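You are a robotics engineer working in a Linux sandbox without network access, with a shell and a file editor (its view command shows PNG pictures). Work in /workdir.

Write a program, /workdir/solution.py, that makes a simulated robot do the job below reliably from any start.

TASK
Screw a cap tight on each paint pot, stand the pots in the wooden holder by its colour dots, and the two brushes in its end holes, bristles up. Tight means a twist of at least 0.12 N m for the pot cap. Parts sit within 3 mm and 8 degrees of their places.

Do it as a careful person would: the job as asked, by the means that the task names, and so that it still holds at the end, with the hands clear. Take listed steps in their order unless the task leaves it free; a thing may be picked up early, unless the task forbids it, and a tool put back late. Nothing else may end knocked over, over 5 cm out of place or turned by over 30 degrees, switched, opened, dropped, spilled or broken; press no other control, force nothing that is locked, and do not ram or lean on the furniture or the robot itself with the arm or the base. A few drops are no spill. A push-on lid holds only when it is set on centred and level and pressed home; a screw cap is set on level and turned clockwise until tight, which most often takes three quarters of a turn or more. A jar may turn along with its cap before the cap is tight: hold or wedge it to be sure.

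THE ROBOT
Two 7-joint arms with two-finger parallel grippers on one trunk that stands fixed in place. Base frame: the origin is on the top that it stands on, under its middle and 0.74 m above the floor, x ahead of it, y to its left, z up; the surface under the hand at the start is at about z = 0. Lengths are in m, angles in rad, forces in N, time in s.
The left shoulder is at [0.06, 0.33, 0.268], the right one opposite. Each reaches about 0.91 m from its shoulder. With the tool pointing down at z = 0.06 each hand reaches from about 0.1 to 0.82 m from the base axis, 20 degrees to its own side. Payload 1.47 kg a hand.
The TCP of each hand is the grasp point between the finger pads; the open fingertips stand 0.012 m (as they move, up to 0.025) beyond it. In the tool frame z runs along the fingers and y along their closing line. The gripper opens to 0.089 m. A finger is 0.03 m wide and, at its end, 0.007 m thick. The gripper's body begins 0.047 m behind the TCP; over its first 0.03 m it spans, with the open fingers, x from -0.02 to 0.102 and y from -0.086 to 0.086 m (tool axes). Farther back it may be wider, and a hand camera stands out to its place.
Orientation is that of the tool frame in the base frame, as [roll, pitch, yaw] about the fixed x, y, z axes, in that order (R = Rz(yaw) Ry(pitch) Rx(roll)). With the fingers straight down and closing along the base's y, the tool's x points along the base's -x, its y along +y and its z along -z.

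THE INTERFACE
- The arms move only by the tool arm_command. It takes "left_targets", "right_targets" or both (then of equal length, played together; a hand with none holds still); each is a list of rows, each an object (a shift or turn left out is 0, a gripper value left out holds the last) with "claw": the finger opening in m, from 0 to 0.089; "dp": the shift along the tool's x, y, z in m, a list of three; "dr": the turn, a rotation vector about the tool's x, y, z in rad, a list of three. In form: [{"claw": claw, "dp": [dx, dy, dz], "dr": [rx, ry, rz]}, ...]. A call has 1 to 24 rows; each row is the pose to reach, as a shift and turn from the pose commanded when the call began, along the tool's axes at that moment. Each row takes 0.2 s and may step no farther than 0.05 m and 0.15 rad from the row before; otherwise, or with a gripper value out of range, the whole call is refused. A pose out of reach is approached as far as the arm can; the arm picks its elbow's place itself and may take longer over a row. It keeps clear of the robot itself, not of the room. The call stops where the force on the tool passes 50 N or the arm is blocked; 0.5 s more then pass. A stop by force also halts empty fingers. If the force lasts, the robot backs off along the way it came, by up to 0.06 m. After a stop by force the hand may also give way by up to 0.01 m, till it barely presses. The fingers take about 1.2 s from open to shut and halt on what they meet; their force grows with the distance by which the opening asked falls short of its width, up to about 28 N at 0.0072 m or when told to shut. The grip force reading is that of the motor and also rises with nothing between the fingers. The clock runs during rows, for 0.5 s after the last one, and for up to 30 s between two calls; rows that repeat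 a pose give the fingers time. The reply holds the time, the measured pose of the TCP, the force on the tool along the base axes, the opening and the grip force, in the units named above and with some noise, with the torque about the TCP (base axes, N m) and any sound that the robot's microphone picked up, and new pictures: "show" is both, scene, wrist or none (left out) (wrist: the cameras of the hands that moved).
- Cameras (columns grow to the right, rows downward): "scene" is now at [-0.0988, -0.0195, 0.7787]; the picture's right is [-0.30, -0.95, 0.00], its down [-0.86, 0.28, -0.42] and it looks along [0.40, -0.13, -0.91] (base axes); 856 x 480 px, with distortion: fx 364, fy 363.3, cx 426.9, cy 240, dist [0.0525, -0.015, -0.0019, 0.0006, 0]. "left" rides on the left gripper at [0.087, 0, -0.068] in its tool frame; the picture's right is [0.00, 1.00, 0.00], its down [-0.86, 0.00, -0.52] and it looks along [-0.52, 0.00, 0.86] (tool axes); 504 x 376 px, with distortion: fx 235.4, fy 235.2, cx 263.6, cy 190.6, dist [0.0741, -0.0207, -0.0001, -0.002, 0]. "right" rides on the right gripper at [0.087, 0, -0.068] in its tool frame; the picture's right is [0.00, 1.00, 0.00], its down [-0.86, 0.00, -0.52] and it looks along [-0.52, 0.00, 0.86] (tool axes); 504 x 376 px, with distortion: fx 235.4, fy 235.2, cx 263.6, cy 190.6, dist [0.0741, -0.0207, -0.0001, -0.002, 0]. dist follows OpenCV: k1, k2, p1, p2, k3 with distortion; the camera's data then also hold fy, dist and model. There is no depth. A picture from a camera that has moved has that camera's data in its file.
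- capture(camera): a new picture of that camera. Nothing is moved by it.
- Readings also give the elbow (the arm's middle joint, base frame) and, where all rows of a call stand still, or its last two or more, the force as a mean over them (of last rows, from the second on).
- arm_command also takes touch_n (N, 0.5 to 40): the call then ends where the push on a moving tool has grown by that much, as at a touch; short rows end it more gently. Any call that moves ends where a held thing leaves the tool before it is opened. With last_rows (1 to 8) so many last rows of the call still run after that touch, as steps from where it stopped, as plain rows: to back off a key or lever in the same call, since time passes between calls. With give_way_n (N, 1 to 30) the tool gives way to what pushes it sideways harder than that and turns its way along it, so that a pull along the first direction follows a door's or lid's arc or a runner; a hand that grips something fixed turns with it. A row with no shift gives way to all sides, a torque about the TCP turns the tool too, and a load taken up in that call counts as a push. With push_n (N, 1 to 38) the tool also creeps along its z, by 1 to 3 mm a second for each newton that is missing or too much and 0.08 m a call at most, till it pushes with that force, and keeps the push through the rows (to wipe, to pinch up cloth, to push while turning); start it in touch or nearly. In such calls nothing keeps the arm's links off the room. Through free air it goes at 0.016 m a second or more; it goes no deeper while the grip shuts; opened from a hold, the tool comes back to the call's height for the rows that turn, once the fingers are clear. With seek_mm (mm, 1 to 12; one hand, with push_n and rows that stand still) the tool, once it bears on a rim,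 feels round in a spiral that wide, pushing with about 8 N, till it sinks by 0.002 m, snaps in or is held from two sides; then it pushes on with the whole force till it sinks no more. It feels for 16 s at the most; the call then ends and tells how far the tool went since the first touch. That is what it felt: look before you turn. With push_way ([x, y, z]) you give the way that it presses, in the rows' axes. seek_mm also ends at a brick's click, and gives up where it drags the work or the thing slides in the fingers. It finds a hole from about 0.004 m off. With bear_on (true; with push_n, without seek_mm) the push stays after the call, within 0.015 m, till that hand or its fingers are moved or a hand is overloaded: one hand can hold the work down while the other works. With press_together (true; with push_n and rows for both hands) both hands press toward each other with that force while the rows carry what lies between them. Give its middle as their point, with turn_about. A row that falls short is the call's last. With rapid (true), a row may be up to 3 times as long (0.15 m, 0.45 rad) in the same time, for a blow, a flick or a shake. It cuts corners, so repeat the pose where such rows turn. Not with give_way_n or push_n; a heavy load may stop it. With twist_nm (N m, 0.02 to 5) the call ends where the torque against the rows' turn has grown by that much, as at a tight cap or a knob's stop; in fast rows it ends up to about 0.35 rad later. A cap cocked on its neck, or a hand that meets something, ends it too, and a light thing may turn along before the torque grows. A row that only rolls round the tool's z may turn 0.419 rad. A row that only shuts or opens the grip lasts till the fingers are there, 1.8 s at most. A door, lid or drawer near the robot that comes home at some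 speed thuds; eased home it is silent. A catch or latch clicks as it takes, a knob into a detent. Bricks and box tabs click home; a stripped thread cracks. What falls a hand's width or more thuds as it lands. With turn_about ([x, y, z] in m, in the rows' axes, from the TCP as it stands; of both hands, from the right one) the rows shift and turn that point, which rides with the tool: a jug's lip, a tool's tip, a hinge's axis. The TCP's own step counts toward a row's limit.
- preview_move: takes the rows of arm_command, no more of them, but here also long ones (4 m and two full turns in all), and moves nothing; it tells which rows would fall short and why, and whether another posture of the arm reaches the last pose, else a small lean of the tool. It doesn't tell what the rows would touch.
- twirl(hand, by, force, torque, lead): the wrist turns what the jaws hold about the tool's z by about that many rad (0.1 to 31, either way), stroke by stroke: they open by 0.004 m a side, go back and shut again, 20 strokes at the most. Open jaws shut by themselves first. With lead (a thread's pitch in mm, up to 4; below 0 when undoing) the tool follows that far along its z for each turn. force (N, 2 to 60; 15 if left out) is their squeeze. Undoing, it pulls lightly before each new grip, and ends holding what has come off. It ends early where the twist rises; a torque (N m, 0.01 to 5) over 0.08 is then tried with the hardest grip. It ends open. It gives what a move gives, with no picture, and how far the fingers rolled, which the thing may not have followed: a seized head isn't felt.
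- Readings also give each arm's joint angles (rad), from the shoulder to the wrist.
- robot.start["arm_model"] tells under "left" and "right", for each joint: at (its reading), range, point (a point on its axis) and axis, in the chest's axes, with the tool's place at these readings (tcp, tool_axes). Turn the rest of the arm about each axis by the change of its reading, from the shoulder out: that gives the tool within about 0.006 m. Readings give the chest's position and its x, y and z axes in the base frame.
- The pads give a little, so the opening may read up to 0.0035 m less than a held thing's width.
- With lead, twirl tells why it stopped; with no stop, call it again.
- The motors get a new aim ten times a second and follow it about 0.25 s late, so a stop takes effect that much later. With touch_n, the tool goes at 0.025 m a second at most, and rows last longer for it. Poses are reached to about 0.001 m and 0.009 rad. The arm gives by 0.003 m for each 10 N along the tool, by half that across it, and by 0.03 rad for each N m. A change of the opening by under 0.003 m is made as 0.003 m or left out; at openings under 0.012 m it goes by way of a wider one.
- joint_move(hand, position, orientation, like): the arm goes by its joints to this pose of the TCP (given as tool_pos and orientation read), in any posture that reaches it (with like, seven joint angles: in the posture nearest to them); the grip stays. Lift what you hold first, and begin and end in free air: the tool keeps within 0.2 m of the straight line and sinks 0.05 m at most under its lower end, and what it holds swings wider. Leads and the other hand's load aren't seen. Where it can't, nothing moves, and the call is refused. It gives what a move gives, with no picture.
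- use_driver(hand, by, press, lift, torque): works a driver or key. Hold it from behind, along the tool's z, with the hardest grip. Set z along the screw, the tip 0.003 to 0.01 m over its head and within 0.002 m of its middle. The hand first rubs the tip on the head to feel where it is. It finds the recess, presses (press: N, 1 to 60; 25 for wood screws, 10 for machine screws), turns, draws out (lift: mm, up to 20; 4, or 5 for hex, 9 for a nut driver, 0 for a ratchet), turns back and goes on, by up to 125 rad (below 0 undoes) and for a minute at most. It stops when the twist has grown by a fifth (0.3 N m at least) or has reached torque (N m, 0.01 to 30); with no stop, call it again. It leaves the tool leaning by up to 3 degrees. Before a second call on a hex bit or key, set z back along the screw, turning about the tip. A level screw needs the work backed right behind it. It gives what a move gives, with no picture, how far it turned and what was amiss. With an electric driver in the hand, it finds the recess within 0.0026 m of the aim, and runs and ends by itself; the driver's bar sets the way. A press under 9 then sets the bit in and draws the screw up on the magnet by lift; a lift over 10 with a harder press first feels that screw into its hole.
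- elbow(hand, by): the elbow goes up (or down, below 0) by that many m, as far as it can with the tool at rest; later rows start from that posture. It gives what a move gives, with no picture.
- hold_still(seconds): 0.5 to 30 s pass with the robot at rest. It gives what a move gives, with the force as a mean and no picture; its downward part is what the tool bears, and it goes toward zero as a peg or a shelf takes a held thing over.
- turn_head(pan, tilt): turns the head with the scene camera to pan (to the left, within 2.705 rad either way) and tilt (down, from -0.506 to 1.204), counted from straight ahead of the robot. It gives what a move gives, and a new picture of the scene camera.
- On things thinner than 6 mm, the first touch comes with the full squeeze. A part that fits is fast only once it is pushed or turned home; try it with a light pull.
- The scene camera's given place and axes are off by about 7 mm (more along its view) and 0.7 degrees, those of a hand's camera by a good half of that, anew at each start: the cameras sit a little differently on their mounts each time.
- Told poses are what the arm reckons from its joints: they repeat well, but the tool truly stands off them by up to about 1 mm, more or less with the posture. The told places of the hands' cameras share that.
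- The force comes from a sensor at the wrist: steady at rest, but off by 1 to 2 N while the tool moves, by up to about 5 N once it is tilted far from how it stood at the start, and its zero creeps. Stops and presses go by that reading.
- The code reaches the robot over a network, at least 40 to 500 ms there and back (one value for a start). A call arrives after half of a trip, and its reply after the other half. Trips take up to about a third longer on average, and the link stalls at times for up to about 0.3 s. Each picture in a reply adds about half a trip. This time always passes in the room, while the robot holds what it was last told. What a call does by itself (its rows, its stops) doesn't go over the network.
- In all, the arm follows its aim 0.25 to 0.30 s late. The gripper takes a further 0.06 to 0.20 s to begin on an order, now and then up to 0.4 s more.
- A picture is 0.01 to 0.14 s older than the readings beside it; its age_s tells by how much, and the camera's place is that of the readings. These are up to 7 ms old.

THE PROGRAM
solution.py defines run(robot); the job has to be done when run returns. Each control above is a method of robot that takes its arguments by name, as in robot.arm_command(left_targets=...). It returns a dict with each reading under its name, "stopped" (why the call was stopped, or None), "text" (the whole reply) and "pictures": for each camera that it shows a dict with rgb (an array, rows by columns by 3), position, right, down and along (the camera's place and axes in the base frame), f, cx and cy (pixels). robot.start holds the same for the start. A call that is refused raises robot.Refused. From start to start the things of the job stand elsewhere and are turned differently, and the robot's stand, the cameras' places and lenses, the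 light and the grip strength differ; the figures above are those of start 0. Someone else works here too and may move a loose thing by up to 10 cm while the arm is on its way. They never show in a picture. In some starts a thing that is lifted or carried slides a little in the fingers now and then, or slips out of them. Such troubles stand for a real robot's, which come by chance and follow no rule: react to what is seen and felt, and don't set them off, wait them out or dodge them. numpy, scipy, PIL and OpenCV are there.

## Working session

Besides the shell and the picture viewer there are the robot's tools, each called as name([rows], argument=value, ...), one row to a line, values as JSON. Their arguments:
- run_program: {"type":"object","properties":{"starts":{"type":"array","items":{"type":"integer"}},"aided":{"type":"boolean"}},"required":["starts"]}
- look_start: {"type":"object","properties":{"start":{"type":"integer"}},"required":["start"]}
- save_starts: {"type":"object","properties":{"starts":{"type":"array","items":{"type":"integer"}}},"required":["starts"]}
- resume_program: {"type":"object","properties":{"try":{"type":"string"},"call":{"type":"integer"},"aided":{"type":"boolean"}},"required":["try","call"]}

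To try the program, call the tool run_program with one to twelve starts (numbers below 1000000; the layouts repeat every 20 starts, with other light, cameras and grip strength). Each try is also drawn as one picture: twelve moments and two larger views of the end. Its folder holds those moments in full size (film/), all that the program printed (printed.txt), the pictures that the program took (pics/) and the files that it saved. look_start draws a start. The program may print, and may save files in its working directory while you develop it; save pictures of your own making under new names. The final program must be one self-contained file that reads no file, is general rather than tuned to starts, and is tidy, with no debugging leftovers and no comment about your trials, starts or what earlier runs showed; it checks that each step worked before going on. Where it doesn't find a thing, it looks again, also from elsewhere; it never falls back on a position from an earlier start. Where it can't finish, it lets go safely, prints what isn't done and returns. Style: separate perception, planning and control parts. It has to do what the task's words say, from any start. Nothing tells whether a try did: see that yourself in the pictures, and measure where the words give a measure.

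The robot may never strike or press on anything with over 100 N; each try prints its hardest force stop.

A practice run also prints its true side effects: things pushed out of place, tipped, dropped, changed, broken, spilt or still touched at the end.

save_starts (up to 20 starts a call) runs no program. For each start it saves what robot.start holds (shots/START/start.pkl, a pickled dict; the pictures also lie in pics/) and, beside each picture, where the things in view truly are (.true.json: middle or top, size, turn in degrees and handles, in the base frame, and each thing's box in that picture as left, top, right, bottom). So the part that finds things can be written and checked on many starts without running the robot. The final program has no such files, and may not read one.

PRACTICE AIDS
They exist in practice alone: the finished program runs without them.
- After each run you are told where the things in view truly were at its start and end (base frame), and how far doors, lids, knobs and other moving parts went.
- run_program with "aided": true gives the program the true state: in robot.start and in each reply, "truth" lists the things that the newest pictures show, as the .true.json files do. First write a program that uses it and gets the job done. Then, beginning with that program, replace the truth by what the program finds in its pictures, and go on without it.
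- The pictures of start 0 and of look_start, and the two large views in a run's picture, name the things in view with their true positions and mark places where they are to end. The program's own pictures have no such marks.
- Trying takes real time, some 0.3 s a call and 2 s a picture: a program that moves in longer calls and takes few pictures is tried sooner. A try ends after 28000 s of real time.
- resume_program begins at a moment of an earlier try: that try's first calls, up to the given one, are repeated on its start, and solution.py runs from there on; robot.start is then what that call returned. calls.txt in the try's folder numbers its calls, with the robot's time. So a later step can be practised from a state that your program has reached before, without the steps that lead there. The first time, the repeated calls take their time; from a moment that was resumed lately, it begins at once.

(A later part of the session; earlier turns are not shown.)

```bash
cd /workdir; cat src/i_work.py src/j_job.py; cat dbg.py p_stop.py ed.py
```

```text
SAFE_TIPS = 0.075           # fingertips at this height clear any pot
TIGHT_TWIST = 0.25          # N m, twice what the task asks for


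class Worker:
    """The skills. Each one checks what it did, and raises Setback if that is not as it should be."""

    def __init__(self, robot):
        self.rig = Rig(robot)
        self.arms = self.rig.arms
        self.world = World()
        self.planner = Planner(robot.start, self.world, self.arms)
        self.calibrated = False

    # ----- getting about

    def travel(self, reach, goal=None):
        """Brings an arm to a Reach, or to a goal near it. Big changes of posture go by the joints."""
        arm, chain, goal = self.arms[reach.side], self.planner.chains[reach.side], goal or reach.tool
        far = np.abs(arm.joints - reach.joints).max() > 0.7
        by_joints = (far and not arm.load) or angle_between(arm.tool.z, goal.z) > 0.8
        stops = self.planner.route(arm.side, goal, reach.joints, JUMP_HEIGHT * by_joints)
        if not by_joints:
            arm.move(*[arm.corrected(pose) for pose in (*chain.poses(filled_in(stops)), goal)])
            return
        poses = chain.poses(stops)
        if arm.aim.pos[2] < poses[0].pos[2] - 0.003:
            arm.move(poses[0])
        for pose, joints in zip(poses[1:], stops[1:]):
            arm.jump(pose, joints)
        if goal.pos[2] < arm.aim.pos[2] - 0.003:
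            arm.move(goal)

    def park(self, side):
        park = self.planner.parks[side]
        if norm(self.arms[side].tool.pos - park.tool.pos) > 0.01 or turn_between(self.arms[side].tool, park.tool) > 0.1:
            self.travel(park)

    def employ(self, reach, goal=None):
        """Parks the other arm and brings this one, empty, to a Reach or to a goal near it."""
        self.park(OTHER[reach.side])
        try:
            self.travel(reach, goal)
        except Setback:
            self.park(reach.side)
            self.travel(reach, goal)
        return self.arms[reach.side]

    # ----- looking

    def survey(self):
        """Looks at the whole kit, with the scene camera and from several sides with the hands' cameras."""
        world = self.world
        for side in self.arms:
            self.park(side)
        scene = self.rig.look() if self.calibrated else self._find_kit()
        views = {side: self._tour(side, self._holder_stops(side)) for side in self.arms}
        if not self.calibrated:
            scene, views = self._calibrate(scene, views)
        views = [*views["left"], *views["right"]]
        holder = Holder.find(views, world.mat, world.holder.paints)
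        if holder is None or holder.refit(views, 0.002) < 0.35:
            raise Setback("the holder was not found")
        world.holder = holder
        world.take_stock(views + [scene])
        for side in self.arms:
            if world.missing():
                views += self._tour(side, self._outer_stops(side))
                world.take_stock(views + [scene])

    def _find_kit(self):
        for gaze in (None, (0.0, 1.1), (-0.5, 1.0), (0.5, 1.0)):
            if gaze:
                self.rig.call("turn_head", pan=gaze[0], tilt=gaze[1])
            scene = self.rig.look()
            mat = Mat.find([scene])
            holder = mat and Holder.find([scene], mat)
            if holder:
                self.world.mat, self.world.holder = mat, holder
                return scene
        raise Setback("the mat with the holder was not found")

    def _holder_stops(self, side):
        low = 0.21 if self.calibrated else 0.15
        stops = ((0.0, 0.13, 0.21, 0.9), (-0.04, 0.0, low, -0.3), (0.0, 0.12, 0.21, -1.6), (0.02, -0.01, low, -2.9))
        return [(at_height(self.world.holder.pose.pos + x * X + OUTWARD[side] * y * Y, z), OUTWARD[side] * azimuth)
                for x, y, z, azimuth in stops]

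    def _outer_stops(self, side):
        stops = ((-0.2, 0.08, 0.0), (-0.14, 0.22, 0.0), (0.0, 0.27, 1.6), (-0.02, 0.2, -1.6))
        return [(at_height(self.world.mat.pose.place(np.array([x, OUTWARD[side] * y, 0.0])), 0.24), OUTWARD[side] * azimuth)
                for x, y, azimuth in stops]

    def _tour(self, side, stops):
        views = []
        for point, azimuth in stops:
            reach = self.planner.viewpoint(side, point, azimuth)
            if reach:
                views.append(self.employ(reach).look())
        return views

    def _calibrate(self, scene, views):
        """Finds how the three cameras sit on their mounts; returns the pictures corrected for it."""
        world, rough = self.world, self.world.holder
        for side, arm in self.arms.items():
            mount = hand_camera_mount(views[side], world.mat, rough) if len(views[side]) > 2 else None
            if mount is None:
                raise Setback(f"the {side} hand's camera could not be set against the holder")
            arm.mount, views[side] = mount, [view.remounted(mount) for view in views[side]]
        close = [*views["left"], *views["right"]]
        mat, holder = Mat.find(close), Holder.find(close, world.mat)
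        if not (mat and holder):
            raise Setback("the mat with the holder was not found")
        world.mat, world.holder = mat, holder
        self.rig.scene_mount = scene_camera_mount(scene, [mat, holder], rough.pose.pos - holder.pose.pos)
        self.planner.choose_parks()
        self.calibrated = True
        return scene.remounted(self.rig.scene_mount), views

    def check_load(self, arm):
        """Measures anew how a thing sits in the fingers; returns the picture."""
        view, load = arm.look(), arm.load
        grip = grip_in_view(view, load.thing.shape, load.grip)
        if grip is None:
            raise Setback(f"the {load.thing} is not seen in the fingers")
        load.grip, load.thing.pose = grip, view.tool @ grip
        return view

    # ----- taking and placing

    def take(self, thing, plan):
        """Shuts a hand on a thing, after a close look; `plan` gives the Reach for the thing as it is known."""
        reach = plan()
        for _ in range(4):
            self.planner.failed.append(reach)
            tips = reach.tool.place(hand_spheres(reach.opening)[:, :3])[:, 2].min()
            rise = max(SAFE_TIPS, thing.pose.pos[2] + thing.shape.reach_down(-thing.pose.z) + 0.02) - tips
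            arm = self.employ(reach, drawn_back(reach.tool, reach.tool.pos[2] + rise))
            arm.open(reach.opening)
            self.world.track(arm.look(), thing)
            last, reach = self.planner.failed.pop(), plan()
            if (reach.side == last.side and abs(reach.opening - last.opening) < 0.001
                    and apart(reach.tool.pos, last.tool.pos) < 0.012 and turn_between(reach.tool, last.tool) < 0.3):
                break
        else:
            raise Setback(f"the {thing} does not stay put")
        self.planner.failed.append(reach)
        goal = arm.corrected(reach.tool)
        arm.move(drawn_back(goal, arm.aim.pos[2] - 0.008))
        if not arm.move(goal, step=0.01, touch_n=3.0) and arm.tool.pos[2] > reach.tool.pos[2] + 0.002:
            raise Setback(f"the fingers met something on the way to the {thing}")
        arm.clasp(thing.shape)
        self.planner.failed.pop()
        return arm, reach

    def lift(self, arm, thing, origin):
        """Lifts what the fingers hold and makes sure that it came along."""
        grip = arm.tool.inverse() @ thing.pose
        arm.load = Load(thing, grip.shifted(-(grip.pos + thing.shape.held.mean() * grip.z)[1] * Y), origin)
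        self.world.things.remove(thing)
        arm.move(arm.aim.shifted(0.04 * UP), step=0.02)
        self.check_load(arm)

    def place(self, arm, seat):
        """Stands the thing in a hand on a seat and lets go of it."""
        thing = arm.load.thing
        reach = cheapest(self.planner.placings(arm.side, thing.shape, arm.load.grip, seat), f"set down the {thing}")
        self.planner.failed.append(reach)
        self.travel(reach, reach.tool.shifted((seat.depth + 0.022) * UP))
        self.line_up(arm, seat)
        if not any(self.lower(arm, seat) for _ in range(3)) and not self.feel_in(arm, seat):
            raise Setback(f"the {thing} does not go home")
        self.planner.failed.pop()
        thing.pose = seat.pose_for(thing.shape)
        self.let_go(arm, reach.opening)

    def seated_tool(self, arm, seat):
        """The tool pose at which the thing in the hand stands on the seat."""
        held = arm.tool @ arm.load.grip
        level = arm.tool.turned(swing(held.z, UP), held.pos)
        return level.shifted(seat.pose_for(arm.load.thing.shape).pos - held.pos)

    def line_up(self, arm, seat):
        """Brings the thing just over the seat's rim, by pictures that show both."""
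        for _ in range(4):
            view = self.check_load(arm)
            if seat.host is not self.world.mat:
                self.world.track(view, seat.host, [arm.load.thing.solid])
            goal = self.seated_tool(arm, seat).shifted((seat.depth + 0.004) * UP)
            if apart(goal.pos, arm.tool.pos) < 0.002 and abs(goal.pos[2] - arm.tool.pos[2]) < 0.003:
                return
            arm.move(arm.corrected(raised(goal, arm.tool.pos[2] - 0.012)), arm.corrected(goal), step=0.01)

    def lower(self, arm, seat):
        """Lowers the thing until it bears; if it is not home then, raises it and lines it up again."""
        goal = self.seated_tool(arm, seat)
        way = [arm.corrected(goal.shifted(height * UP)) for height in (seat.depth + 0.002, -0.006)]
        touched = not arm.move(*way, step=0.003, touch_n=4.0)
        if touched and arm.tool.pos[2] < goal.pos[2] + (0.003 if seat.depth else 0.006):
            return True
        arm.move(arm.corrected(goal.shifted((seat.depth + 0.004) * UP)))
        self.line_up(arm, seat)
        return False

    def feel_in(self, arm, seat):
        """Finds a hole in the holder by touch."""
        if seat.host is not self.world.holder:
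            return False
        goal = self.seated_tool(arm, seat)
        if not arm.move(arm.corrected(goal), step=0.003, touch_n=2.0):
            arm.command([{}, {}], push_n=6.0, seek_mm=4.0, push_way=(-arm.tool.axes[2]).tolist())
            arm.aim = arm.tool
        return arm.tool.pos[2] < goal.pos[2] + 0.003

    def let_go(self, arm, opening):
        """Opens the fingers and draws them back."""
        if arm.load:
            self.world.things.append(arm.load.thing)
        arm.open(opening)
        back = arm.aim.shifted(-0.03 * arm.aim.z)
        arm.move(back, back.shifted(0.02 * UP), step=0.02)

    def put_back(self, arm):
        """Sets the thing in a hand down where it was taken."""
        load = arm.load
        self.travel(load.origin, load.origin.tool.shifted(0.03 * UP))
        arm.move(arm.corrected(load.origin.tool.shifted(-0.008 * UP)), step=0.004, touch_n=3.0)
        load.thing.pose = arm.tool @ load.grip
        self.let_go(arm, load.origin.opening)

    def move_thing(self, thing, seat):
        """Takes a thing to a seat; by way of a free place on the mat if no one hand can do it in one go."""
        try:
            self.planner.transfer(thing, seat)
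        except Setback:
            if thing.shape is BRUSH:
                raise
            self._carry(thing, self.planner.free_seat())
        self._carry(thing, seat)

    def _carry(self, thing, seat):
        arm, reach = self.take(thing, lambda: self.planner.transfer(thing, seat))
        self.lift(arm, thing, reach)
        self.place(arm, seat)

    # ----- screwing

    def screw_tight(self, pot):
        """Runs a pot's cap down where the pot stands, then tightens it while the other hand holds the pot."""
        arm, reach = self.take(pot, lambda: self.planner.screwing(pot))
        self.run_down(arm, reach)
        pot.restage(Stage.SCREWED)
        self.lift(arm, pot, Reach(arm.side, arm.tool, arm.joints, 0.0, reach.opening))
        turner = self.planner.vise(arm.side, pot, arm.load.grip)
        self.travel(turner)
        self.check_load(arm)
        helper = self.arms[OTHER[arm.side]]
        helper.open(0.06)
        self.travel(self.planner.steadying(helper.side, pot.foot, 0.11))
        standoff = helper.aim
        try:
            self.check_load(arm)
            if not helper.move(helper.corrected(self.planner.steadying(helper.side, pot.foot, 0.0).tool), step=0.01, touch_n=4.0):
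                raise Setback(f"the second hand met something on the way to the {pot}")
            helper.clasp(POTS[pot.name, Stage.OPEN])
            self.tighten(arm, helper, turner)
        finally:
            helper.open(0.06)
            helper.move(standoff)
        self.check_load(arm)
        self.park(helper.side)
        self.put_back(arm)

    def stroke(self, start, sweep, step):
        """Poses that turn the hand clockwise and follow the thread."""
        return [start.turned(-angle * UP).shifted(-angle * THREAD_LEAD * UP)
                for angle in np.linspace(0, sweep, math.ceil(sweep / step) + 1)]

    def take_again(self, arm, start, opening):
        """Lets go of a cap, turns back to the start of a stroke, and takes the cap again."""
        load, aim = arm.load, arm.aim
        arm.open(opening)
        angle = (azimuth_of(start.axes[:, 0]) - azimuth_of(aim.axes[:, 0]) + 0.1) % math.tau - 0.1
        arm.follow([aim.turned(part * UP) for part in np.linspace(0, angle, math.ceil(abs(angle) / 0.35) + 1)[1:]])
        arm.clasp(CAP)
        arm.load = load

    def run_down(self, arm, reach):
        """Turns a cap until it sinks no more. Pressing on it keeps the pot from turning along."""
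        start, turned, sunk = arm.aim, 0.0, 0.0
        while True:
            top = arm.tool.pos[2]
            arm.follow(self.stroke(start.shifted(-(sunk + 0.004) * UP), reach.sweep, 0.14), twist_nm=0.25)
            drop = top - arm.tool.pos[2]
            turned, sunk = turned + reach.sweep, sunk + drop
            arm.move(Pose(start.pos - sunk * UP, arm.aim.axes))
            if sunk > 0.004 or turned > 12 or (sunk > 0.002 and drop < 0.4 * THREAD_LEAD * reach.sweep):
                return
            self.take_again(arm, start, reach.opening)

    def tighten(self, arm, helper, reach):
        """Turns a cap in small steps until both wrists feel the twist."""
        start, rest = arm.aim, arm.twist - helper.twist
        for _ in range(40):
            twist = (arm.twist - helper.twist - rest) / 2
            if twist >= TIGHT_TWIST:
                return
            if turn_between(start, arm.aim) > reach.sweep - 0.1:
                self.take_again(arm, start, reach.opening)
                continue
            sweep = min(0.06 + (TIGHT_TWIST - twist) * 0.9, reach.sweep - turn_between(start, arm.aim))
            arm.follow(self.stroke(arm.aim, sweep, 0.06)[1:])
        raise Setback("the cap does not come tight")

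    # ----- after a setback

    def clear_hands(self):
        """Puts down what a hand still holds, and draws back a hand that is among the things."""
        for arm in sorted(self.arms.values(), key=lambda arm: arm.load is None):
            if arm.load and arm.opening > 0.004:
                try:
                    self.put_back(arm)
                    continue
                except Setback:
                    if arm.load and arm.opening > 0.004:
                        arm.move(Pose(at_height(arm.aim.pos, 0.0), arm.aim.axes), step=0.005, touch_n=3.0)
            if arm.tool.pos[2] < 0.12 or arm.load:
                arm.open(max(arm.opening + 0.008, 0.03))
                arm.move(drawn_back(arm.aim, arm.aim.pos[2] + 0.03))


class Job:
    """Works through the task's steps in their order, and starts from a fresh survey after any setback."""

    TRIES = 6                # for one step
    PATIENCE = 24            # setbacks in all

    def __init__(self, robot):
        self.worker = Worker(robot)
        self.world = self.worker.world
        self.tight = set()       # paints whose cap was felt to be tight
        self.tries = Counter()

    def run(self):
        for _ in range(self.PATIENCE):
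            step = "look at the kit"
            try:
                self.worker.clear_hands()
                self.worker.survey()
                self.tight &= {pot.name for pot in self.world.things if pot.stage}
                if self.next_step() is None:
                    break
                while (todo := self.next_step()) is not None:
                    step, action = todo
                    self.tries[step] += 1
                    print(step)
                    action()
            except Setback as setback:
                print(f"setback while trying to {step}: {setback}")
        self.finish()

    def steps(self):
        """What is left to do, in order, as (name, action); the action is None while a thing for it is missing."""
        world = self.world
        pots = {paint: next(iter(world.named(paint)), None) for paint in world.holder.paints}
        for paint, pot in pots.items():
            if not pot or pot.stage == Stage.OPEN:
                yield f"cap the {paint} pot", pot and world.named("cap") and partial(self.cap, pot)
            if paint not in self.tight:
                yield f"tighten the {paint} pot", pot and pot.stage and partial(self.tighten, pot)
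        for (paint, pot), socket in zip(pots.items(), SOCKETS):
            seat = Seat.in_holder(world.holder, socket)
            if not (pot and seat.holds(pot)):
                yield f"stand the {paint} pot in the holder", pot and paint in self.tight and partial(self.stand, pot, seat)
        seats = [Seat.in_holder(world.holder, hole) for hole in END_HOLES]
        loose = [brush for brush in world.named("brush") if not any(seat.holds(brush) for seat in seats)]
        for end, seat in zip(("first", "second"), seats):
            if not any(seat.holds(brush) for brush in world.named("brush")):
                brush = min(loose, key=lambda brush: norm(brush.pose.pos - seat.pose_for(BRUSH).pos), default=None)
                yield f"stand a brush in the {end} end hole", brush and partial(self.stand, brush, seat)

    def next_step(self):
        return next(((name, action) for name, action in self.steps() if action and self.tries[name] < self.TRIES), None)

    def cap(self, pot):
        caps = self.world.named("cap")
        pots = [other for other in self.world.things if other.stage == Stage.OPEN]
        distances = np.array([[norm(cap.pose.pos - other.pose.pos) for cap in caps] for other in pots])
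        pairs = dict(zip(*linear_sum_assignment(distances ** 2)))
        cap = caps[pairs.get(pots.index(pot), distances[pots.index(pot)].argmin())]
        self.worker.move_thing(cap, Seat.on_pot(pot))
        self.world.things.remove(cap)
        pot.restage(Stage.CAPPED)

    def tighten(self, pot):
        self.worker.screw_tight(pot)
        self.tight.add(pot.name)

    def stand(self, thing, seat):
        self.worker.move_thing(thing, seat)

    def finish(self):
        try:
            self.worker.clear_hands()
            for side in OUTWARD:
                self.worker.park(side)
        except Setback as setback:
            print(f"the hands could not be parked: {setback}")
        left = [name for name, _ in self.steps()] if self.world.holder else ["the whole job"]
        print("not done: " + "; ".join(left) if left else "all done")


def run(robot):
    Job(robot).run()
# ---- dev patch
import time as _t, traceback as _tb
np.set_printoptions(precision=1,suppress=True,linewidth=200)
_S={'rig':None,'truth':None,'n':0,'depth':0}
def _now(): return _S['rig'].reading['time'] if _S['rig'] else 0
_F=[]
def _log(*a):
    if not _F: _F.append(open('log.txt','w'))
    _print('%6.1f #%d'%(_now(),_S['n']),'  '*_S['depth'],*a,flush=True,file=_F[0])
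import builtins as _b
_print=_b.print
def print(*a):
    _log('>>>',*a)
    if not str(a[0]).startswith(('cap the','tighten the','stand ')): _print('%.0f'%_now(),*a,flush=True)
_call=Rig.call
def _c(self,control,**k):
    _S['rig']=self; r=_call(self,control,**k); _S['n']+=1
    if r.get('truth'): _S['truth']=r['truth']
    if r.get('stopped'): _log('stop',control,r['stopped'][:70])
    return r
Rig.call=_c
def _err(th,pose=None):
    pose=pose or th.pose
    if not _S['truth']: return ''
    key={'cap':'cap','brush':'brush'}.get(th.name,'paint pot'); c=pose.pos
    if th.name in PAINTS: c=pose.pos+(0.02195-th.shape.length/2)*pose.z
    T=[x for x in _S['truth'] if key in x['name']]
    if not T: return 'no truth'
    x=min(T,key=lambda x:norm(np.array(x['centre'])-c)); return 'err %s tilt %s'%((c-np.array(x['centre']))*1e3,x.get('tilt'))
def _th(t): return '%s%s %s t%.0f %s'%(t,'' if t.stage is None else int(t.stage),t.pose.pos*1e3,np.degrees(t.pose.tilt),_err(t))
def _rd(r): return f"{r.side[0]} {r.tool.pos*1e3} az{math.degrees(azimuth_of(r.tool.axes[:,0])):.0f} tilt{180-math.degrees(r.tool.tilt):.0f} c{r.cost:.2f} o{r.opening*1e3:.0f} q{r.joints}"
def _wrap(cls,name,before=None,after=None):
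    f=getattr(cls,name)
    def g(self,*a,**k):
        if before: _log(name,before(self,*a,**k))
        _S['depth']+=bool(before)
        try: r=f(self,*a,**k)
        finally: _S['depth']-=bool(before)
        if after: _log(name+':',after(self,r,*a,**k))
        return r
    setattr(cls,name,g)
def _stock(w,r,*a): return 'holder %s %.1f %s\n'%(w.holder.pose.pos*1e3,np.degrees(azimuth_of(w.holder.pose.axes[:,0])),w.holder.paints)+'\n'.join('         '+_th(t) for t in w.things)
_wrap(World,'take_stock',None,_stock)
_wrap(World,'track',None,lambda w,r,v,it,*a:_th(it) if isinstance(it,Thing) else 'holder %s %.2f'%(it.pose.pos*1e3,np.degrees(azimuth_of(it.pose.axes[:,0]))))
_wrap(Worker,'_calibrate',None,lambda w,r,*a:'mounts %s %s %s mat %s %.3f'%(w.arms['left'].mount*1e3,w.arms['right'].mount*1e3,w.rig.scene_mount*1e3,w.world.mat.pose.pos*1e3,w.world.mat.leaflet_foot))
_wrap(Worker,'travel',lambda w,r,g=None:_rd(r))
_wrap(Worker,'check_load',None,lambda w,r,arm:'grip %s z %s %s'%(arm.load.grip.pos*1e3,np.degrees(arm.load.grip.z),_th(arm.load.thing)))
_wrap(Arm,'clasp',None,lambda a,r,s:'%s %.4f tool %s'%(a.side,a.opening,a.tool.pos*1e3))
_wrap(Worker,'lower',None,lambda w,r,arm,seat:'%s off %s F %s'%(r,(arm.tool.pos-w.seated_tool(arm,seat).pos)*1e3,arm._read('wrist_force')))
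for _n in ('survey','take','lift','place','line_up','feel_in','let_go','put_back','run_down','tighten','take_again','clear_hands'):
    _wrap(Worker,_n,lambda *a,**k:'')
_run=run
def run(robot):
    t=_t.process_time()
    try: _run(robot)
    except Exception: print(_tb.format_exc())
    _log('cpu %.1f'%(_t.process_time()-t))
Job.PATIENCE=4
def sub(f,a,b,n=1):
    f='/workdir/src/'+f if not f.startswith('/') else f
    s=open(f).read(); assert a in s,(f,a[:80]); open(f,'w').write(s.replace(a,b,n))
```

```bash
cd /workdir; ls runs/013_start37 runs/013_start37/pics | head -40; cut -c1-170 runs/013_start37/log.txt | head -190
```

```text
runs/013_start37:
calls.txt
film
film.png
log.txt
pics
printed.txt
solution.py

runs/013_start37/pics:
000_left.json
000_left.png
000_right.json
000_right.png
000_scene.json
000_scene.png
004_scene.json
004_scene.png
006_left.json
006_left.png
010_left.json
010_left.png
013_left.json
013_left.png
017_left.json
017_left.png
022_right.json
022_right.png
025_right.json
025_right.png
029_right.json
029_right.png
032_right.json
032_right.png
040_left.json
040_left.png
046_left.json
046_left.png
049_left.json
049_left.png
   0.0 #0  clear_hands 
   0.0 #0  survey 
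   0.0 #0    travel l [339.8 389.9 250. ] az0 tilt0 c0.00 o88 q[-0.2 -0.7  0.   2.6 -0.   1.3 -0.2]
   3.6 #1    travel r [ 340.  -390.1  250. ] az0 tilt0 c0.00 o88 q[-0.2 -0.7  0.   2.6  0.   1.3 -0.2]
   6.9 #3    travel l [310.4  97.7 210. ] az52 tilt0 c0.10 o88 q[ 0.7 -0.4  0.   2.5 -0.   1.1  1.6]
  10.9 #5    travel l [270.4 -32.3 150. ] az-17 tilt0 c0.06 o88 q[ 1.  -0.1  0.   2.4 -0.   0.9  0.7]
  13.7 #8    travel l [310.4  87.7 210. ] az-92 tilt0 c0.08 o88 q[ 0.8 -0.4  0.   2.5 -0.   1.1 -0.8]
  17.3 #11    travel l [330.4 -42.3 150. ] az-166 tilt0 c0.07 o88 q[ 0.9  0.1  0.   2.2 -0.   0.9 -2. ]
  20.3 #14    travel l [339.8 389.9 250. ] az0 tilt0 c0.00 o88 q[-0.2 -0.7  0.   2.6 -0.   1.3 -0.2]
  24.1 #16    travel r [ 310.4 -162.3  210. ] az-52 tilt0 c0.08 o88 q[ 0.6 -0.6  0.   2.6  0.   1.1  1.5]
  26.9 #18    travel r [270.4 -32.3 150. ] az17 tilt0 c0.06 o88 q[ 1.  -0.2  0.   2.5  0.   0.8  0.7]
  29.6 #21    travel r [ 310.4 -152.3  210. ] az92 tilt0 c0.08 o88 q[ 0.6 -0.6  0.   2.6  0.   1.1 -1. ]
  33.3 #24    travel r [330.4 -22.3 150. ] az166 tilt0 c0.07 o88 q[ 0.8 -0.1  0.   2.4  0.   0.9 -2. ]
  36.3 #27    _calibrate: mounts [ 0.  -1.4  4.   0.8 -6.5 -1.6] [ 5.4  1.9 11.6 -7.3 -1.7  4.1] [ 1.5  5.2  7.8 -4.1  9.9 -4. ] mat [413.4 -24.8   9. ] 0.063
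  36.3 #27    take_stock: holder [307.4 -24.9  33. ] 0.0 ['yellow', 'orange', 'red', 'pink', 'blue', 'brown']
         yellow pot0 [424.7 -62.4  30.9] t0 err [ 0.7 -0.4 -0.1] tilt 0
         orange pot0 [392.8 135.6  30.9] t0 err [ 0.8  0.6 -0.1] tilt 0
         red pot0 [ 375.7 -166.6   31. ] t0 err [ 0.7 -0.6 -0. ] tilt 0
         pink pot0 [396.3  13.8  31. ] t0 err [ 0.3  0.8 -0. ] tilt 0
         blue pot0 [ 439.7 -118.5   31. ] t0 err [ 0.7 -0.5 -0. ] tilt 0
         brown pot0 [409.3  78.4  30.9] t0 err [ 0.3  0.4 -0.1] tilt 0
         brush [307.7 211.3  24.4] t90 err [-0.3  1.3 -0.6] tilt 90
         brush [ 308.4 -260.6   24.9] t90 err [ 0.4 -0.6 -0.1] tilt 90
         cap [135.6 -41.8  11.3] t19 err [ 0.6  0.2 -0.7] tilt 19
         cap [ 142.2 -126.2   13.2] t27 err [ 0.2 -0.2 -0.8] tilt 27
         cap [ 179.4 -195.9   15.5] t0 err [ 0.4  0.1 -0.5] tilt 0
         cap [142.3 104.9  13.3] t28 err [ 0.3  0.9 -0.7] tilt 28
         cap [152.3  45.4  15.5] t0 err [ 0.3  0.4 -0.5] tilt 0
         cap [210.2  26.8  15.5] t0 err [ 0.2  0.8 -0.5] tilt 0
  36.3 #27  >>> cap the yellow pot
  36.3 #27  take 
  36.3 #27    travel r [ 340.  -484.8  250. ] az0 tilt0 c0.00 o88 q[-0.5 -0.5  0.   2.5  0.   1.2 -0.5]
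  68.9 #29    travel l [131.  -41.8  29.9] az0 tilt11 c1.44 o52 q[1.3 0.1 0.  2.5 0.4 0.5 1. ]
  74.1 #33    track: cap [135.3 -41.   11.7] t19 err [ 0.3  1.  -0.3] tilt 19
  80.6 #36    clasp: left 0.0340 tool [130.  -41.1  28.3]
  80.6 #36  lift 
  81.8 #38    check_load: grip [ 6.5  0.5 15.6] z [-27.8  -0.3 -50.1] cap [134.8 -39.5  51.5] t19 err [-1.2  1.5 -0.5] tilt 19
  81.8 #38  place 
  81.8 #38    travel l [424.8 -60.4  69.2] az75 tilt29 c0.62 o46 q[0.7 0.4 0.  2.1 0.9 0.6 1.3]
  84.9 #39    line_up 
  84.9 #40      check_load: grip [ 8.4  0.8 13.7] z [-29.7   0.2 -49. ] cap [425.2 -59.3  82.2] t2 err [0.2 1.7 1.2] tilt 1
  84.9 #40      track: yellow pot0 [423.9 -62.4  31. ] t0 err [-0.1 -0.4 -0. ] tilt 0
  86.3 #42      check_load: grip [ 8.7  0.9 13.5] z [-29.9   0.5 -48.9] cap [424.  -60.4  63.3] t0 err [0.  2.6 1.3] tilt 2
  86.3 #42      track: yellow pot0 [423.7 -61.5  31. ] t0 err [-0.3  0.5 -0. ] tilt 0
  88.2 #43    stop arm_command stopped in row 5 (left hand): the force on the tool changed by as much
  88.2 #43    lower: True off [-1.  -0.3  2.1] F [0.  0.2 1. ]
  88.2 #43    let_go 
  90.7 #45  >>> tighten the yellow pot
  90.7 #45  take 
  90.7 #45    travel l [423.7 -61.5  68.6] az30 tilt0 c1.33 o42 q[ 0.8  0.4  0.   2.  -0.   0.7  1.3]
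  95.7 #50    track: yellow pot1 [421.8 -63.2  34.1] t0 err [-0.2  0.8 -0. ] tilt 0
 100.0 #53    clasp: left 0.0340 tool [421.1 -63.1  69.1]
 100.0 #53  run_down 
 106.9 #56    take_again 
 112.7 #60      clasp: left 0.0337 tool [421.5 -63.   67.5]
 119.7 #63    take_again 
 125.5 #67      clasp: left 0.0337 tool [421.7 -63.2  65.9]
 132.4 #70  lift 
 133.6 #72    check_load: grip [-0.5  0.8 31.8] z [  0.1   0.  -57.3] yellow pot2 [421.8 -62.1  73.2] t0 err [-0.2 -0.1  1. ] tilt 0
 133.6 #72  travel l [270.  50. 215.] az-90 tilt0 c1.16 o42 q[ 0.9 -0.4  0.   2.5 -0.   1.1 -0.6]
 136.4 #74  check_load: grip [-0.5  0.9 31.7] z [  0.3  -0.2 -57.3] yellow pot2 [270.9  51.8 182.5] t0 err [-0.1  0.8  0.3] tilt 0
 138.0 #75  travel r [270.9 -68.2 190.5] az-90 tilt80 c2.36 o60 q[ 0.2 -0.4  0.   3.   1.6  1.3  0.5]
 140.9 #77  check_load: grip [-0.6  0.9 31.8] z [  0.4  -0.2 -57.3] yellow pot2 [271.3  51.7 182.3] t0 err [0.3 0.7 0.1] tilt 0
 147.8 #79  clasp: right 0.0314 tool [271.4  40.2 170.9]
 147.8 #79  tighten 
 159.6 #88  check_load: grip [-1.2  0.8 32.2] z [  0.6   0.5 -57.3] yellow pot2 [272.2  51.8 181.8] t1 err [ 1.2  0.8 -0.4] tilt 0
 159.6 #88  travel r [ 340.  -484.8  250. ] az0 tilt0 c0.00 o88 q[-0.5 -0.5  0.   2.5  0.   1.2 -0.5]
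 162.5 #89  put_back 
 162.5 #89    travel l [421.1 -63.3  64.7] az-150 tilt0 c0.00 o42 q[ 0.3  0.5  0.6  2.  -0.4  0.8 -1.5]
 167.2 #91    stop arm_command stopped in row 10 (left hand): the force on the tool changed by as muc
 167.2 #91    let_go 
 169.6 #93  >>> cap the orange pot
 169.6 #93  take 
 169.6 #93    travel l [339.8 435.2 250. ] az0 tilt0 c0.00 o88 q[-0.4 -0.6  0.   2.5 -0.   1.2 -0.4]
 175.9 #95    travel r [134.9 105.7  33.4] az-167 tilt8 c1.63 o52 q[ 1.4  0.3  0.   2.2 -0.   0.7 -2. ]
 180.9 #99    track: cap [142.6 103.5  14.3] t25 err [ 0.6 -0.5  0.3] tilt 28
 187.8 #102    clasp: right 0.0340 tool [136.8 104.6  35. ]
 187.8 #102  lift 
 189.0 #104    check_load: grip [-5.6 -0.7 19.5] z [ 34.8   0.1 -45.5] cap [140.8 102.8  55.7] t33 err [-1.2 -1.2  1.7] tilt 28
 189.0 #104  place 
 189.0 #104    travel r [397.  129.5  71.3] az120 tilt37 c0.77 o46 q[ 0.8  0.5  0.   1.9  1.   0.8 -2.1]
 192.1 #105    line_up 
 192.1 #106      check_load: grip [-5.7 -0.7 19.5] z [ 34.7   0.2 -45.6] cap [393.1 135.8  81.4] t0 err [ 0.1 -0.2  2.4] tilt 4
 192.1 #106  >>> setback while trying to cap the orange pot: the orange pot is not where it was
 192.1 #106  clear_hands 
 192.1 #106    put_back 
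 192.1 #106      travel r [136.3 104.7  34.8] az-171 tilt8 c1.44 o52 q[ 1.4  0.3  0.   2.2  0.1  0.7 -2. ]
 197.8 #108      stop arm_command stopped in row 10 (right hand): the force on the tool changed by as mu
 197.8 #108      let_go 
 200.2 #110  survey 
 200.2 #110    travel r [ 340.  -484.8  250. ] az0 tilt0 c0.00 o88 q[-0.5 -0.5  0.   2.5  0.   1.2 -0.5]
 204.6 #113    travel l [307.4 105.1 210. ] az52 tilt0 c0.10 o88 q[ 0.7 -0.4  0.   2.5 -0.   1.1  1.6]
 207.8 #115    travel l [267.4 -24.9 210. ] az-17 tilt0 c0.05 o88 q[ 1.  -0.2  0.   2.3 -0.   1.   0.7]
 209.7 #117    travel l [307.4  95.1 210. ] az-92 tilt0 c0.07 o88 q[ 0.8 -0.4  0.   2.5 -0.   1.1 -0.8]
 212.5 #119    travel l [327.4 -34.9 210. ] az-166 tilt0 c0.06 o88 q[ 0.9 -0.   0.   2.1 -0.   1.  -2. ]
 214.8 #121    travel l [339.8 435.2 250. ] az0 tilt0 c0.00 o88 q[-0.4 -0.6  0.   2.5 -0.   1.2 -0.4]
 217.7 #122    travel r [ 307.4 -154.9  210. ] az-52 tilt0 c0.10 o88 q[ 0.6 -0.6  0.   2.6  0.   1.1  1.5]
 220.8 #124    travel r [267.4 -24.9 210. ] az17 tilt0 c0.05 o88 q[ 1.  -0.3  0.   2.4  0.   1.   0.7]
 222.7 #126    travel r [ 307.4 -144.9  210. ] az92 tilt0 c0.07 o88 q[ 0.6 -0.5  0.   2.6  0.   1.1 -1. ]
 225.6 #128    travel r [327.4 -14.9 210. ] az166 tilt0 c0.06 o88 q[ 0.9 -0.2  0.   2.3  0.   1.  -2. ]
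 227.8 #130    take_stock: holder [307.5 -24.7  33. ] 0.1 ['yellow', 'orange', 'red', 'pink', 'blue', 'brown']
         yellow pot2 [422.1 -62.4  32.1] t0 err [ 1.1 -0.4 -0.1] tilt 0
         orange pot0 [392.3 136.   30.9] t0 err [ 0.3  1.  -0.1] tilt 0
         red pot0 [ 375.8 -166.8   30.9] t0 err [ 0.8 -0.8 -0.1] tilt 0
         pink pot0 [396.6  13.7  30.9] t0 err [ 0.6  0.7 -0.1] tilt 0
         blue pot0 [ 439.8 -118.6   30.9] t0 err [ 0.8 -0.6 -0.1] tilt 0
         brown pot0 [409.7  78.4  30.9] t0 err [ 0.7  0.4 -0.1] tilt 0
         brush [308.  211.1  24.7] t90 err [-0.   1.1 -0.3] tilt 90
         brush [ 308.4 -260.8   24.6] t90 err [ 0.4 -0.8 -0.4] tilt 90
         cap [141.9 104.   12.6] t28 err [-0.1  0.  -1.4] tilt 28
         cap [ 142.1 -126.1   12.8] t27 err [ 0.1 -0.1 -1.2] tilt 27
         cap [ 179.9 -196.3   15.5] t0 err [ 0.9 -0.3 -0.5] tilt 0
         cap [210.3  26.6  15.5] t0 err [ 0.3  0.6 -0.5] tilt 0
         cap [152.5  45.1  15.5] t0 err [ 0.5  0.1 -0.5] tilt 0
 227.8 #130  >>> cap the orange pot
 227.8 #130  take 
 227.8 #130    travel r [134.7 105.1  34.2] az12 tilt8 c1.93 o52 q[1.4 0.3 0.  2.2 0.  0.7 1.2]
 259.3 #133    track: cap [142.  102.3  12.4] t28 err [ 0.  -1.7 -1.6] tilt 28
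 266.4 #136    clasp: right 0.0340 tool [135.1 103.8  34. ]
 266.4 #136  lift 
 267.6 #138    check_load: grip [ 7.6 -0.8 20. ] z [-28.8  -0.  -49.5] cap [141.9 101.2  53.9] t27 err [-0.1 -0.8 -0.1] tilt 28
 267.6 #138  place 
 267.6 #138    travel r [394.2 133.   73.5] az-45 tilt30 c0.63 o46 q[0.8 0.6 0.  1.8 0.7 0.9 1.1]
 270.3 #139    line_up 
 270.3 #140      check_load: grip [ 8.3 -0.9 19. ] z [-29.1   0.2 -49.3] cap [392.9 134.   81.5] t0 err [ 0.9 -1.   0.5] tilt 0
 270.3 #140      track: orange pot0 [392.1 134.9  30.9] t0 err [ 0.1 -0.1 -0.1] tilt 0
 271.6 #142      check_load: grip [ 8.7 -1.1 18.5] z [-29.1   0.4 -49.3] cap [392.1 133.6  62.6] t1 err [ 1.1 -1.4  0.6] tilt 0
 271.6 #142      track: orange pot0 [392.2 134.6  31. ] t0 err [ 0.2 -0.4 -0. ] tilt 0
 273.3 #143    stop arm_command stopped in row 4 (right hand): the force on the tool changed by as muc
 274.2 #144    line_up 
 274.2 #145      check_load: grip [ 9.  -1.1 18.2] z [-29.2   0.4 -49.3] cap [391.2 133.3  63.7] t0 err [ 1.2 -1.7  0.7] tilt 1
 274.2 #145      track: orange pot0 [391.4 135.3  31. ] t0 err [-0.6  0.3 -0. ] tilt 0
 274.2 #145    lower: False off [ 0.9 -0.7 10.9] F [-1.1 -0.7 -0.2]
 275.8 #146    stop arm_command stopped in row 4 (right hand): the force on the tool changed by as muc
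 276.7 #147    line_up 
 276.7 #148      check_load: grip [ 9.  -1.1 18.3] z [-29.3   0.3 -49.2] cap [390.6 134.1  63. ] t0 err [ 1.6 -1.9  1. ] tilt 1
 276.7 #148      track: orange pot0 [392.3 135.   31. ] t0 err [ 0.3  0.  -0. ] tilt 0
 276.7 #148    lower: False off [-1.   0.2 10.6] F [-0.6 -0.2  0.3]
 278.4 #149    stop arm_command stopped in row 4 (right hand): the force on the tool changed by as muc
 279.2 #150    line_up 
 279.2 #151      check_load: grip [ 9.  -1.1 18.2] z [-29.4   0.3 -49.2] cap [390.7 133.1  63. ] t0 err [ 1.7 -1.9  1. ] tilt 1
 279.2 #151      track: orange pot0 [392.2 135.   31. ] t0 err [ 0.2 -0.  -0. ] tilt 0
 279.2 #151    lower: False off [-0.8 -0.3 10.6] F [-0.7 -0.1 -0.6]
 279.2 #151    feel_in 
 279.2 #151  >>> setback while trying to cap the orange pot: the cap does not go home
 279.2 #151  clear_hands 
 279.2 #151    put_back 
 279.2 #151      travel r [134.8 103.3  34.1] az13 tilt8 c1.76 o52 q[1.4 0.3 0.  2.2 0.  0.7 1.2]
 285.2 #153      stop arm_command stopped in row 10 (right hand): the force on the tool changed by as mu
 285.2 #153      let_go 
 287.6 #155  survey 
 287.6 #155    travel r [ 340.  -484.8  250. ] az0 tilt0 c0.00 o88 q[-0.5 -0.5  0.   2.5  0.   1.2 -0.5]
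 291.9 #158    travel l [307.5 105.3 210. ] az52 tilt0 c0.10 o88 q[ 0.7 -0.4  0.   2.5 -0.   1.1  1.6]
 295.1 #160    travel l [267.5 -24.7 210. ] az-17 tilt0 c0.05 o88 q[ 1.  -0.2  0.   2.3 -0.   1.   0.7]
 297.1 #162    travel l [307.5  95.3 210. ] az-92 tilt0 c0.07 o88 q[ 0.8 -0.4  0.   2.5 -0.   1.1 -0.8]
 299.9 #164    travel l [327.5 -34.7 210. ] az-166 tilt0 c0.06 o88 q[ 0.9 -0.   0.   2.1 -0.   1.  -2. ]
 302.1 #166    travel l [339.8 435.2 250. ] az0 tilt0 c0.00 o88 q[-0.4 -0.6  0.   2.5 -0.   1.2 -0.4]
 304.9 #167    travel r [ 307.5 -154.7  210. ] az-52 tilt0 c0.10 o88 q[ 0.6 -0.6  0.   2.6  0.   1.1  1.5]
 308.0 #169    travel r [267.5 -24.7 210. ] az17 tilt0 c0.05 o88 q[ 1.  -0.3  0.   2.4  0.   1.   0.7]
 310.0 #171    travel r [ 307.5 -144.7  210. ] az92 tilt0 c0.07 o88 q[ 0.6 -0.5  0.   2.6  0.   1.1 -1. ]
 312.8 #173    travel r [327.5 -14.7 210. ] az166 tilt0 c0.06 o88 q[ 0.9 -0.2  0.   2.3  0.   1.  -2. ]
 315.1 #175    take_stock: holder [307.5 -24.8  33. ] 0.0 ['yellow', 'orange', 'red', 'pink', 'blue', 'brown']
         yellow pot2 [422.1 -62.1  32.1] t0 err [ 1.1 -0.1 -0.1] tilt 0
         orange pot0 [392.5 136.1  30.9] t0 err [ 0.5  1.1 -0.1] tilt 0
         red pot0 [ 375.7 -166.6   30.9] t0 err [ 0.7 -0.6 -0.1] tilt 0
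         pink pot0 [396.6  13.6  30.9] t0 err [ 0.6  0.6 -0.1] tilt 0
         blue pot0 [ 439.8 -118.4   30.9] t0 err [ 0.8 -0.4 -0.1] tilt 0
         brown pot0 [409.7  78.3  30.9] t0 err [ 0.7  0.3 -0.1] tilt 0
         brush [307.9 210.9  24.8] t90 err [-0.1  0.9 -0.2] tilt 90
         brush [ 308.4 -261.8   23.5] t90 err [ 0.4 -1.8 -1.5] tilt 90
         cap [ 142.1 -125.9   12.8] t27 err [ 0.1  0.1 -1.2] tilt 27
         cap [141.8 103.2  12.6] t27 err [-0.2  0.2 -1.4] tilt 27
         cap [ 179.7 -195.9   15.5] t0 err [ 0.7  0.1 -0.5] tilt 0
         cap [210.4  26.6  15.5] t0 err [ 0.4  0.6 -0.5] tilt 0
         cap [152.4  45.2  15.5] t0 err [ 0.4  0.2 -0.5] tilt 0
 315.1 #175  >>> cap the orange pot
 315.1 #175  take 
 315.1 #175    travel r [134.8 104.4  34.3] az-169 tilt8 c1.97 o52 q[ 1.4  0.3  0.   2.2  0.   0.7 -2. ]
 341.6 #177    track: cap [142.6 101.6  13.6] t28 err [ 0.6 -1.4 -0.4] tilt 27
 341.6 #177    travel r [135.3 101.6  33.7] az161 tilt8 c1.76 o52 q[ 1.4  0.2  0.   2.5  0.1  0.3 -1.5]
 344.8 #179    track: cap [142.5 101.9  13.9] t28 err [ 0.5 -1.1 -0.1] tilt 27
 352.0 #182    clasp: right 0.0348 tool [142.2 102.1  35.7]
 352.0 #182  lift 
 353.2 #184    check_load: grip [ 1.8 -0.3 20.8] z [ 31.9   0.6 -47.6] cap [139.8 102.5  55.2] t32 err [-1.2  0.5  1.2] tilt 27
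 353.2 #184  place 
 353.2 #184    travel r [379.4 135.9  68.7] az1 tilt34 c0.80 o46 q[ 1.1  0.4  0.   2.  -1.   0.6  1.9]
 359.7 #186    line_up 
 359.7 #187      check_load: grip [ 1.6 -0.5 20.9] z [ 30.7   0.4 -48.4] cap [393.  134.2  82.1] t1 err [ 2.  -0.8  2.1] tilt 7
 359.7 #187  >>> setback while trying to cap the orange pot: the orange pot is not where it was
 359.7 #187  clear_hands 
```

```bash
cd /workdir; ls runs/013_start37/pics/*.png | sed 's/.*\///' | tr '\n' ' '; sed -n 190,260p runs/013_start37/log.txt | cut -c1-170; cat mont.py
```

```text
000_left.png 000_right.png 000_scene.png 004_scene.png 006_left.png 010_left.png 013_left.png 017_left.png 022_right.png 025_right.png 029_right.png 032_right.png 040_left.png 046_left.png 049_left.png 051_left.png 061_left.png 088_left.png 090_left.png 094_left.png 107_left.png 120_right.png 126_right.png 128_right.png 136_scene.png 138_left.png 140_left.png 142_left.png 144_left.png 148_right.png 150_right.png 152_right.png 154_right.png 158_right.png 163_right.png 165_right.png 167_right.png 171_right.png 174_right.png 177_right.png 185_scene.png 187_left.png 189_left.png 191_left.png 193_left.png 197_right.png 199_right.png 201_right.png 203_right.png 206_right.png 208_right.png 213_right.png 217_right.png 225_scene.png 227_left.png 229_left.png 231_left.png 233_left.png 236_right.png 238_right.png 241_right.png 243_right.png 246_right.png 251_right.png 253_right.png  359.7 #187  clear_hands 
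 359.7 #187    put_back 
 359.7 #187      travel r [143.2 101.8  36.7] az171 tilt2 c1.97 o52 q[ 1.4  0.2  0.   2.4  0.1  0.5 -1.7]
 369.0 #190      stop arm_command stopped in row 10 (right hand): the force on the tool changed by as mu
 369.0 #190      let_go 
 371.6 #192  survey 
 371.6 #192    travel r [ 340.  -484.8  250. ] az0 tilt0 c0.00 o88 q[-0.5 -0.5  0.   2.5  0.   1.2 -0.5]
 375.8 #195    travel l [307.5 105.2 210. ] az52 tilt0 c0.10 o88 q[ 0.7 -0.4  0.   2.5 -0.   1.1  1.6]
 379.0 #197    travel l [267.5 -24.8 210. ] az-17 tilt0 c0.05 o88 q[ 1.  -0.2  0.   2.3 -0.   1.   0.7]
 381.0 #199    travel l [307.5  95.2 210. ] az-92 tilt0 c0.07 o88 q[ 0.8 -0.4  0.   2.5 -0.   1.1 -0.8]
 383.8 #201    travel l [327.5 -34.8 210. ] az-166 tilt0 c0.06 o88 q[ 0.9 -0.   0.   2.1 -0.   1.  -2. ]
 386.0 #203    travel l [339.8 435.2 250. ] az0 tilt0 c0.00 o88 q[-0.4 -0.6  0.   2.5 -0.   1.2 -0.4]
 388.8 #204    travel r [ 307.5 -154.8  210. ] az-52 tilt0 c0.10 o88 q[ 0.6 -0.6  0.   2.6  0.   1.1  1.5]
 391.9 #206    travel r [267.5 -24.8 210. ] az17 tilt0 c0.05 o88 q[ 1.  -0.3  0.   2.4  0.   1.   0.7]
 394.0 #208    travel r [ 307.5 -144.8  210. ] az92 tilt0 c0.07 o88 q[ 0.6 -0.5  0.   2.6  0.   1.1 -1. ]
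 396.8 #210    travel r [327.5 -14.8 210. ] az166 tilt0 c0.06 o88 q[ 0.9 -0.2  0.   2.3  0.   1.  -2. ]
 399.0 #212    take_stock: holder [307.6 -25.   33. ] 0.1 ['yellow', 'orange', 'red', 'pink', 'blue', 'brown']
         yellow pot2 [422.4 -62.3  32.1] t0 err [ 1.4 -0.3 -0.1] tilt 0
         orange pot0 [392.7 136.   30.9] t0 err [ 0.7  1.  -0.1] tilt 0
         red pot0 [ 375.9 -166.7   30.9] t0 err [ 0.9 -0.7 -0.1] tilt 0
         pink pot0 [396.6  13.6  30.9] t0 err [ 0.6  0.6 -0.1] tilt 0
         blue pot0 [ 440.1 -118.6   31. ] t0 err [ 1.1 -0.6 -0. ] tilt 0
         brown pot0 [409.7  78.2  30.9] t0 err [ 0.7  0.2 -0.1] tilt 0
         brush [308.  210.9  24.8] t90 err [ 0.   0.9 -0.2] tilt 90
         brush [ 308.6 -260.7   24.7] t90 err [ 0.6 -0.7 -0.3] tilt 90
         cap [ 142.1 -126.1   12.8] t27 err [ 0.1 -0.1 -1.2] tilt 27
         cap [141.2 102.5  12.4] t26 err [ 0.2  0.5 -1.6] tilt 26
         cap [ 180.  -196.3   15.5] t0 err [ 1.  -0.3 -0.5] tilt 0
         cap [210.4  26.6  15.5] t0 err [ 0.4  0.6 -0.5] tilt 0
         cap [152.5  45.1  15.5] t0 err [ 0.5  0.1 -0.5] tilt 0
 399.0 #212  >>> cap the orange pot
 399.0 #212  take 
 399.0 #212    travel r [134.5 103.5  34.2] az-168 tilt8 c2.00 o52 q[ 1.4  0.3  0.   2.2  0.   0.7 -2. ]
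 425.8 #214    track: cap [142.  100.9  13.2] t27 err [ 1.  -1.1 -0.8] tilt 26
 432.5 #217    clasp: right 0.0340 tool [135.5 102.2  35.1]
 432.5 #217  lift 
 433.7 #219    check_load: grip [-6.7 -0.7 21. ] z [ 25.2   0.2 -51.4] cap [141.3  99.8  54.2] t23 err [ 0.3 -1.2  0.2] tilt 26
 433.7 #219  place 
 433.7 #219    travel r [391.6 132.9  74.2] az60 tilt26 c0.59 o46 q[ 1.   0.4  0.   2.2  0.3  0.1 -0.4]
 438.2 #220    line_up 
 438.2 #221      check_load: grip [-5.3 -0.7 20.1] z [ 34.5   0.3 -45.7] cap [395.  135.8  82.7] t11 err [1.  0.8 1.7] tilt 4
 438.2 #221  >>> setback while trying to cap the orange pot: the orange pot is not where it was
 438.2 #221  clear_hands 
 438.2 #221    put_back 
 438.2 #221      travel r [135.1 102.5  34.9] az-172 tilt8 c2.05 o52 q[ 1.4  0.3  0.   2.2  0.   0.7 -1.9]
 445.3 #223      stop arm_command stopped in row 10 (right hand): the force on the tool changed by as mu
 445.3 #223      let_go 
 447.8 #225  travel r [ 340.  -484.8  250. ] az0 tilt0 c0.00 o88 q[-0.5 -0.5  0.   2.5  0.   1.2 -0.5]
 451.8 #227  >>> not done: cap the orange pot; tighten the orange pot; cap the red pot; tighten the red pot; cap the pink pot; tighten the pink pot; cap the blue pot; tig
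 451.8 #227  cpu 122.0
import sys,cv2,numpy as np,os
def mont(files,out,cols=3,scale=1.0,crop=None):
    ims=[]
    for f in files:
        im=cv2.imread(f) if isinstance(f,str) else f
        if crop: im=im[crop[1]:crop[3],crop[0]:crop[2]]
        im=cv2.resize(im,None,fx=scale,fy=scale,interpolation=cv2.INTER_CUBIC if scale>1 else cv2.INTER_AREA)
        if isinstance(f,str): cv2.putText(im,os.path.basename(f)[:-4],(3,14),0,0.5,(0,255,255),1)
        ims.append(im)
    h=max(i.shape[0] for i in ims);w=max(i.shape[1] for i in ims)
    ims=[cv2.copyMakeBorder(i,0,h-i.shape[0],0,w-i.shape[1],0) for i in ims]
    while len(ims)%cols: ims.append(np.zeros_like(ims[0]))
    cv2.imwrite(out,np.vstack([np.hstack(ims[i:i+cols]) for i in range(0,len(ims),cols)]))
if __name__=='__main__':
    mont(sys.argv[4:],sys.argv[1],int(sys.argv[2]),float(sys.argv[3]))
```

```bash
cd /workdir; P=runs/013_start37/pics; python3 mont.py m.png 3 1.0 $P/049_left.png $P/128_right.png $P/165_right.png $P/167_right.png $P/217_right.png $P/253_right.png
```

```text
(no output)
```

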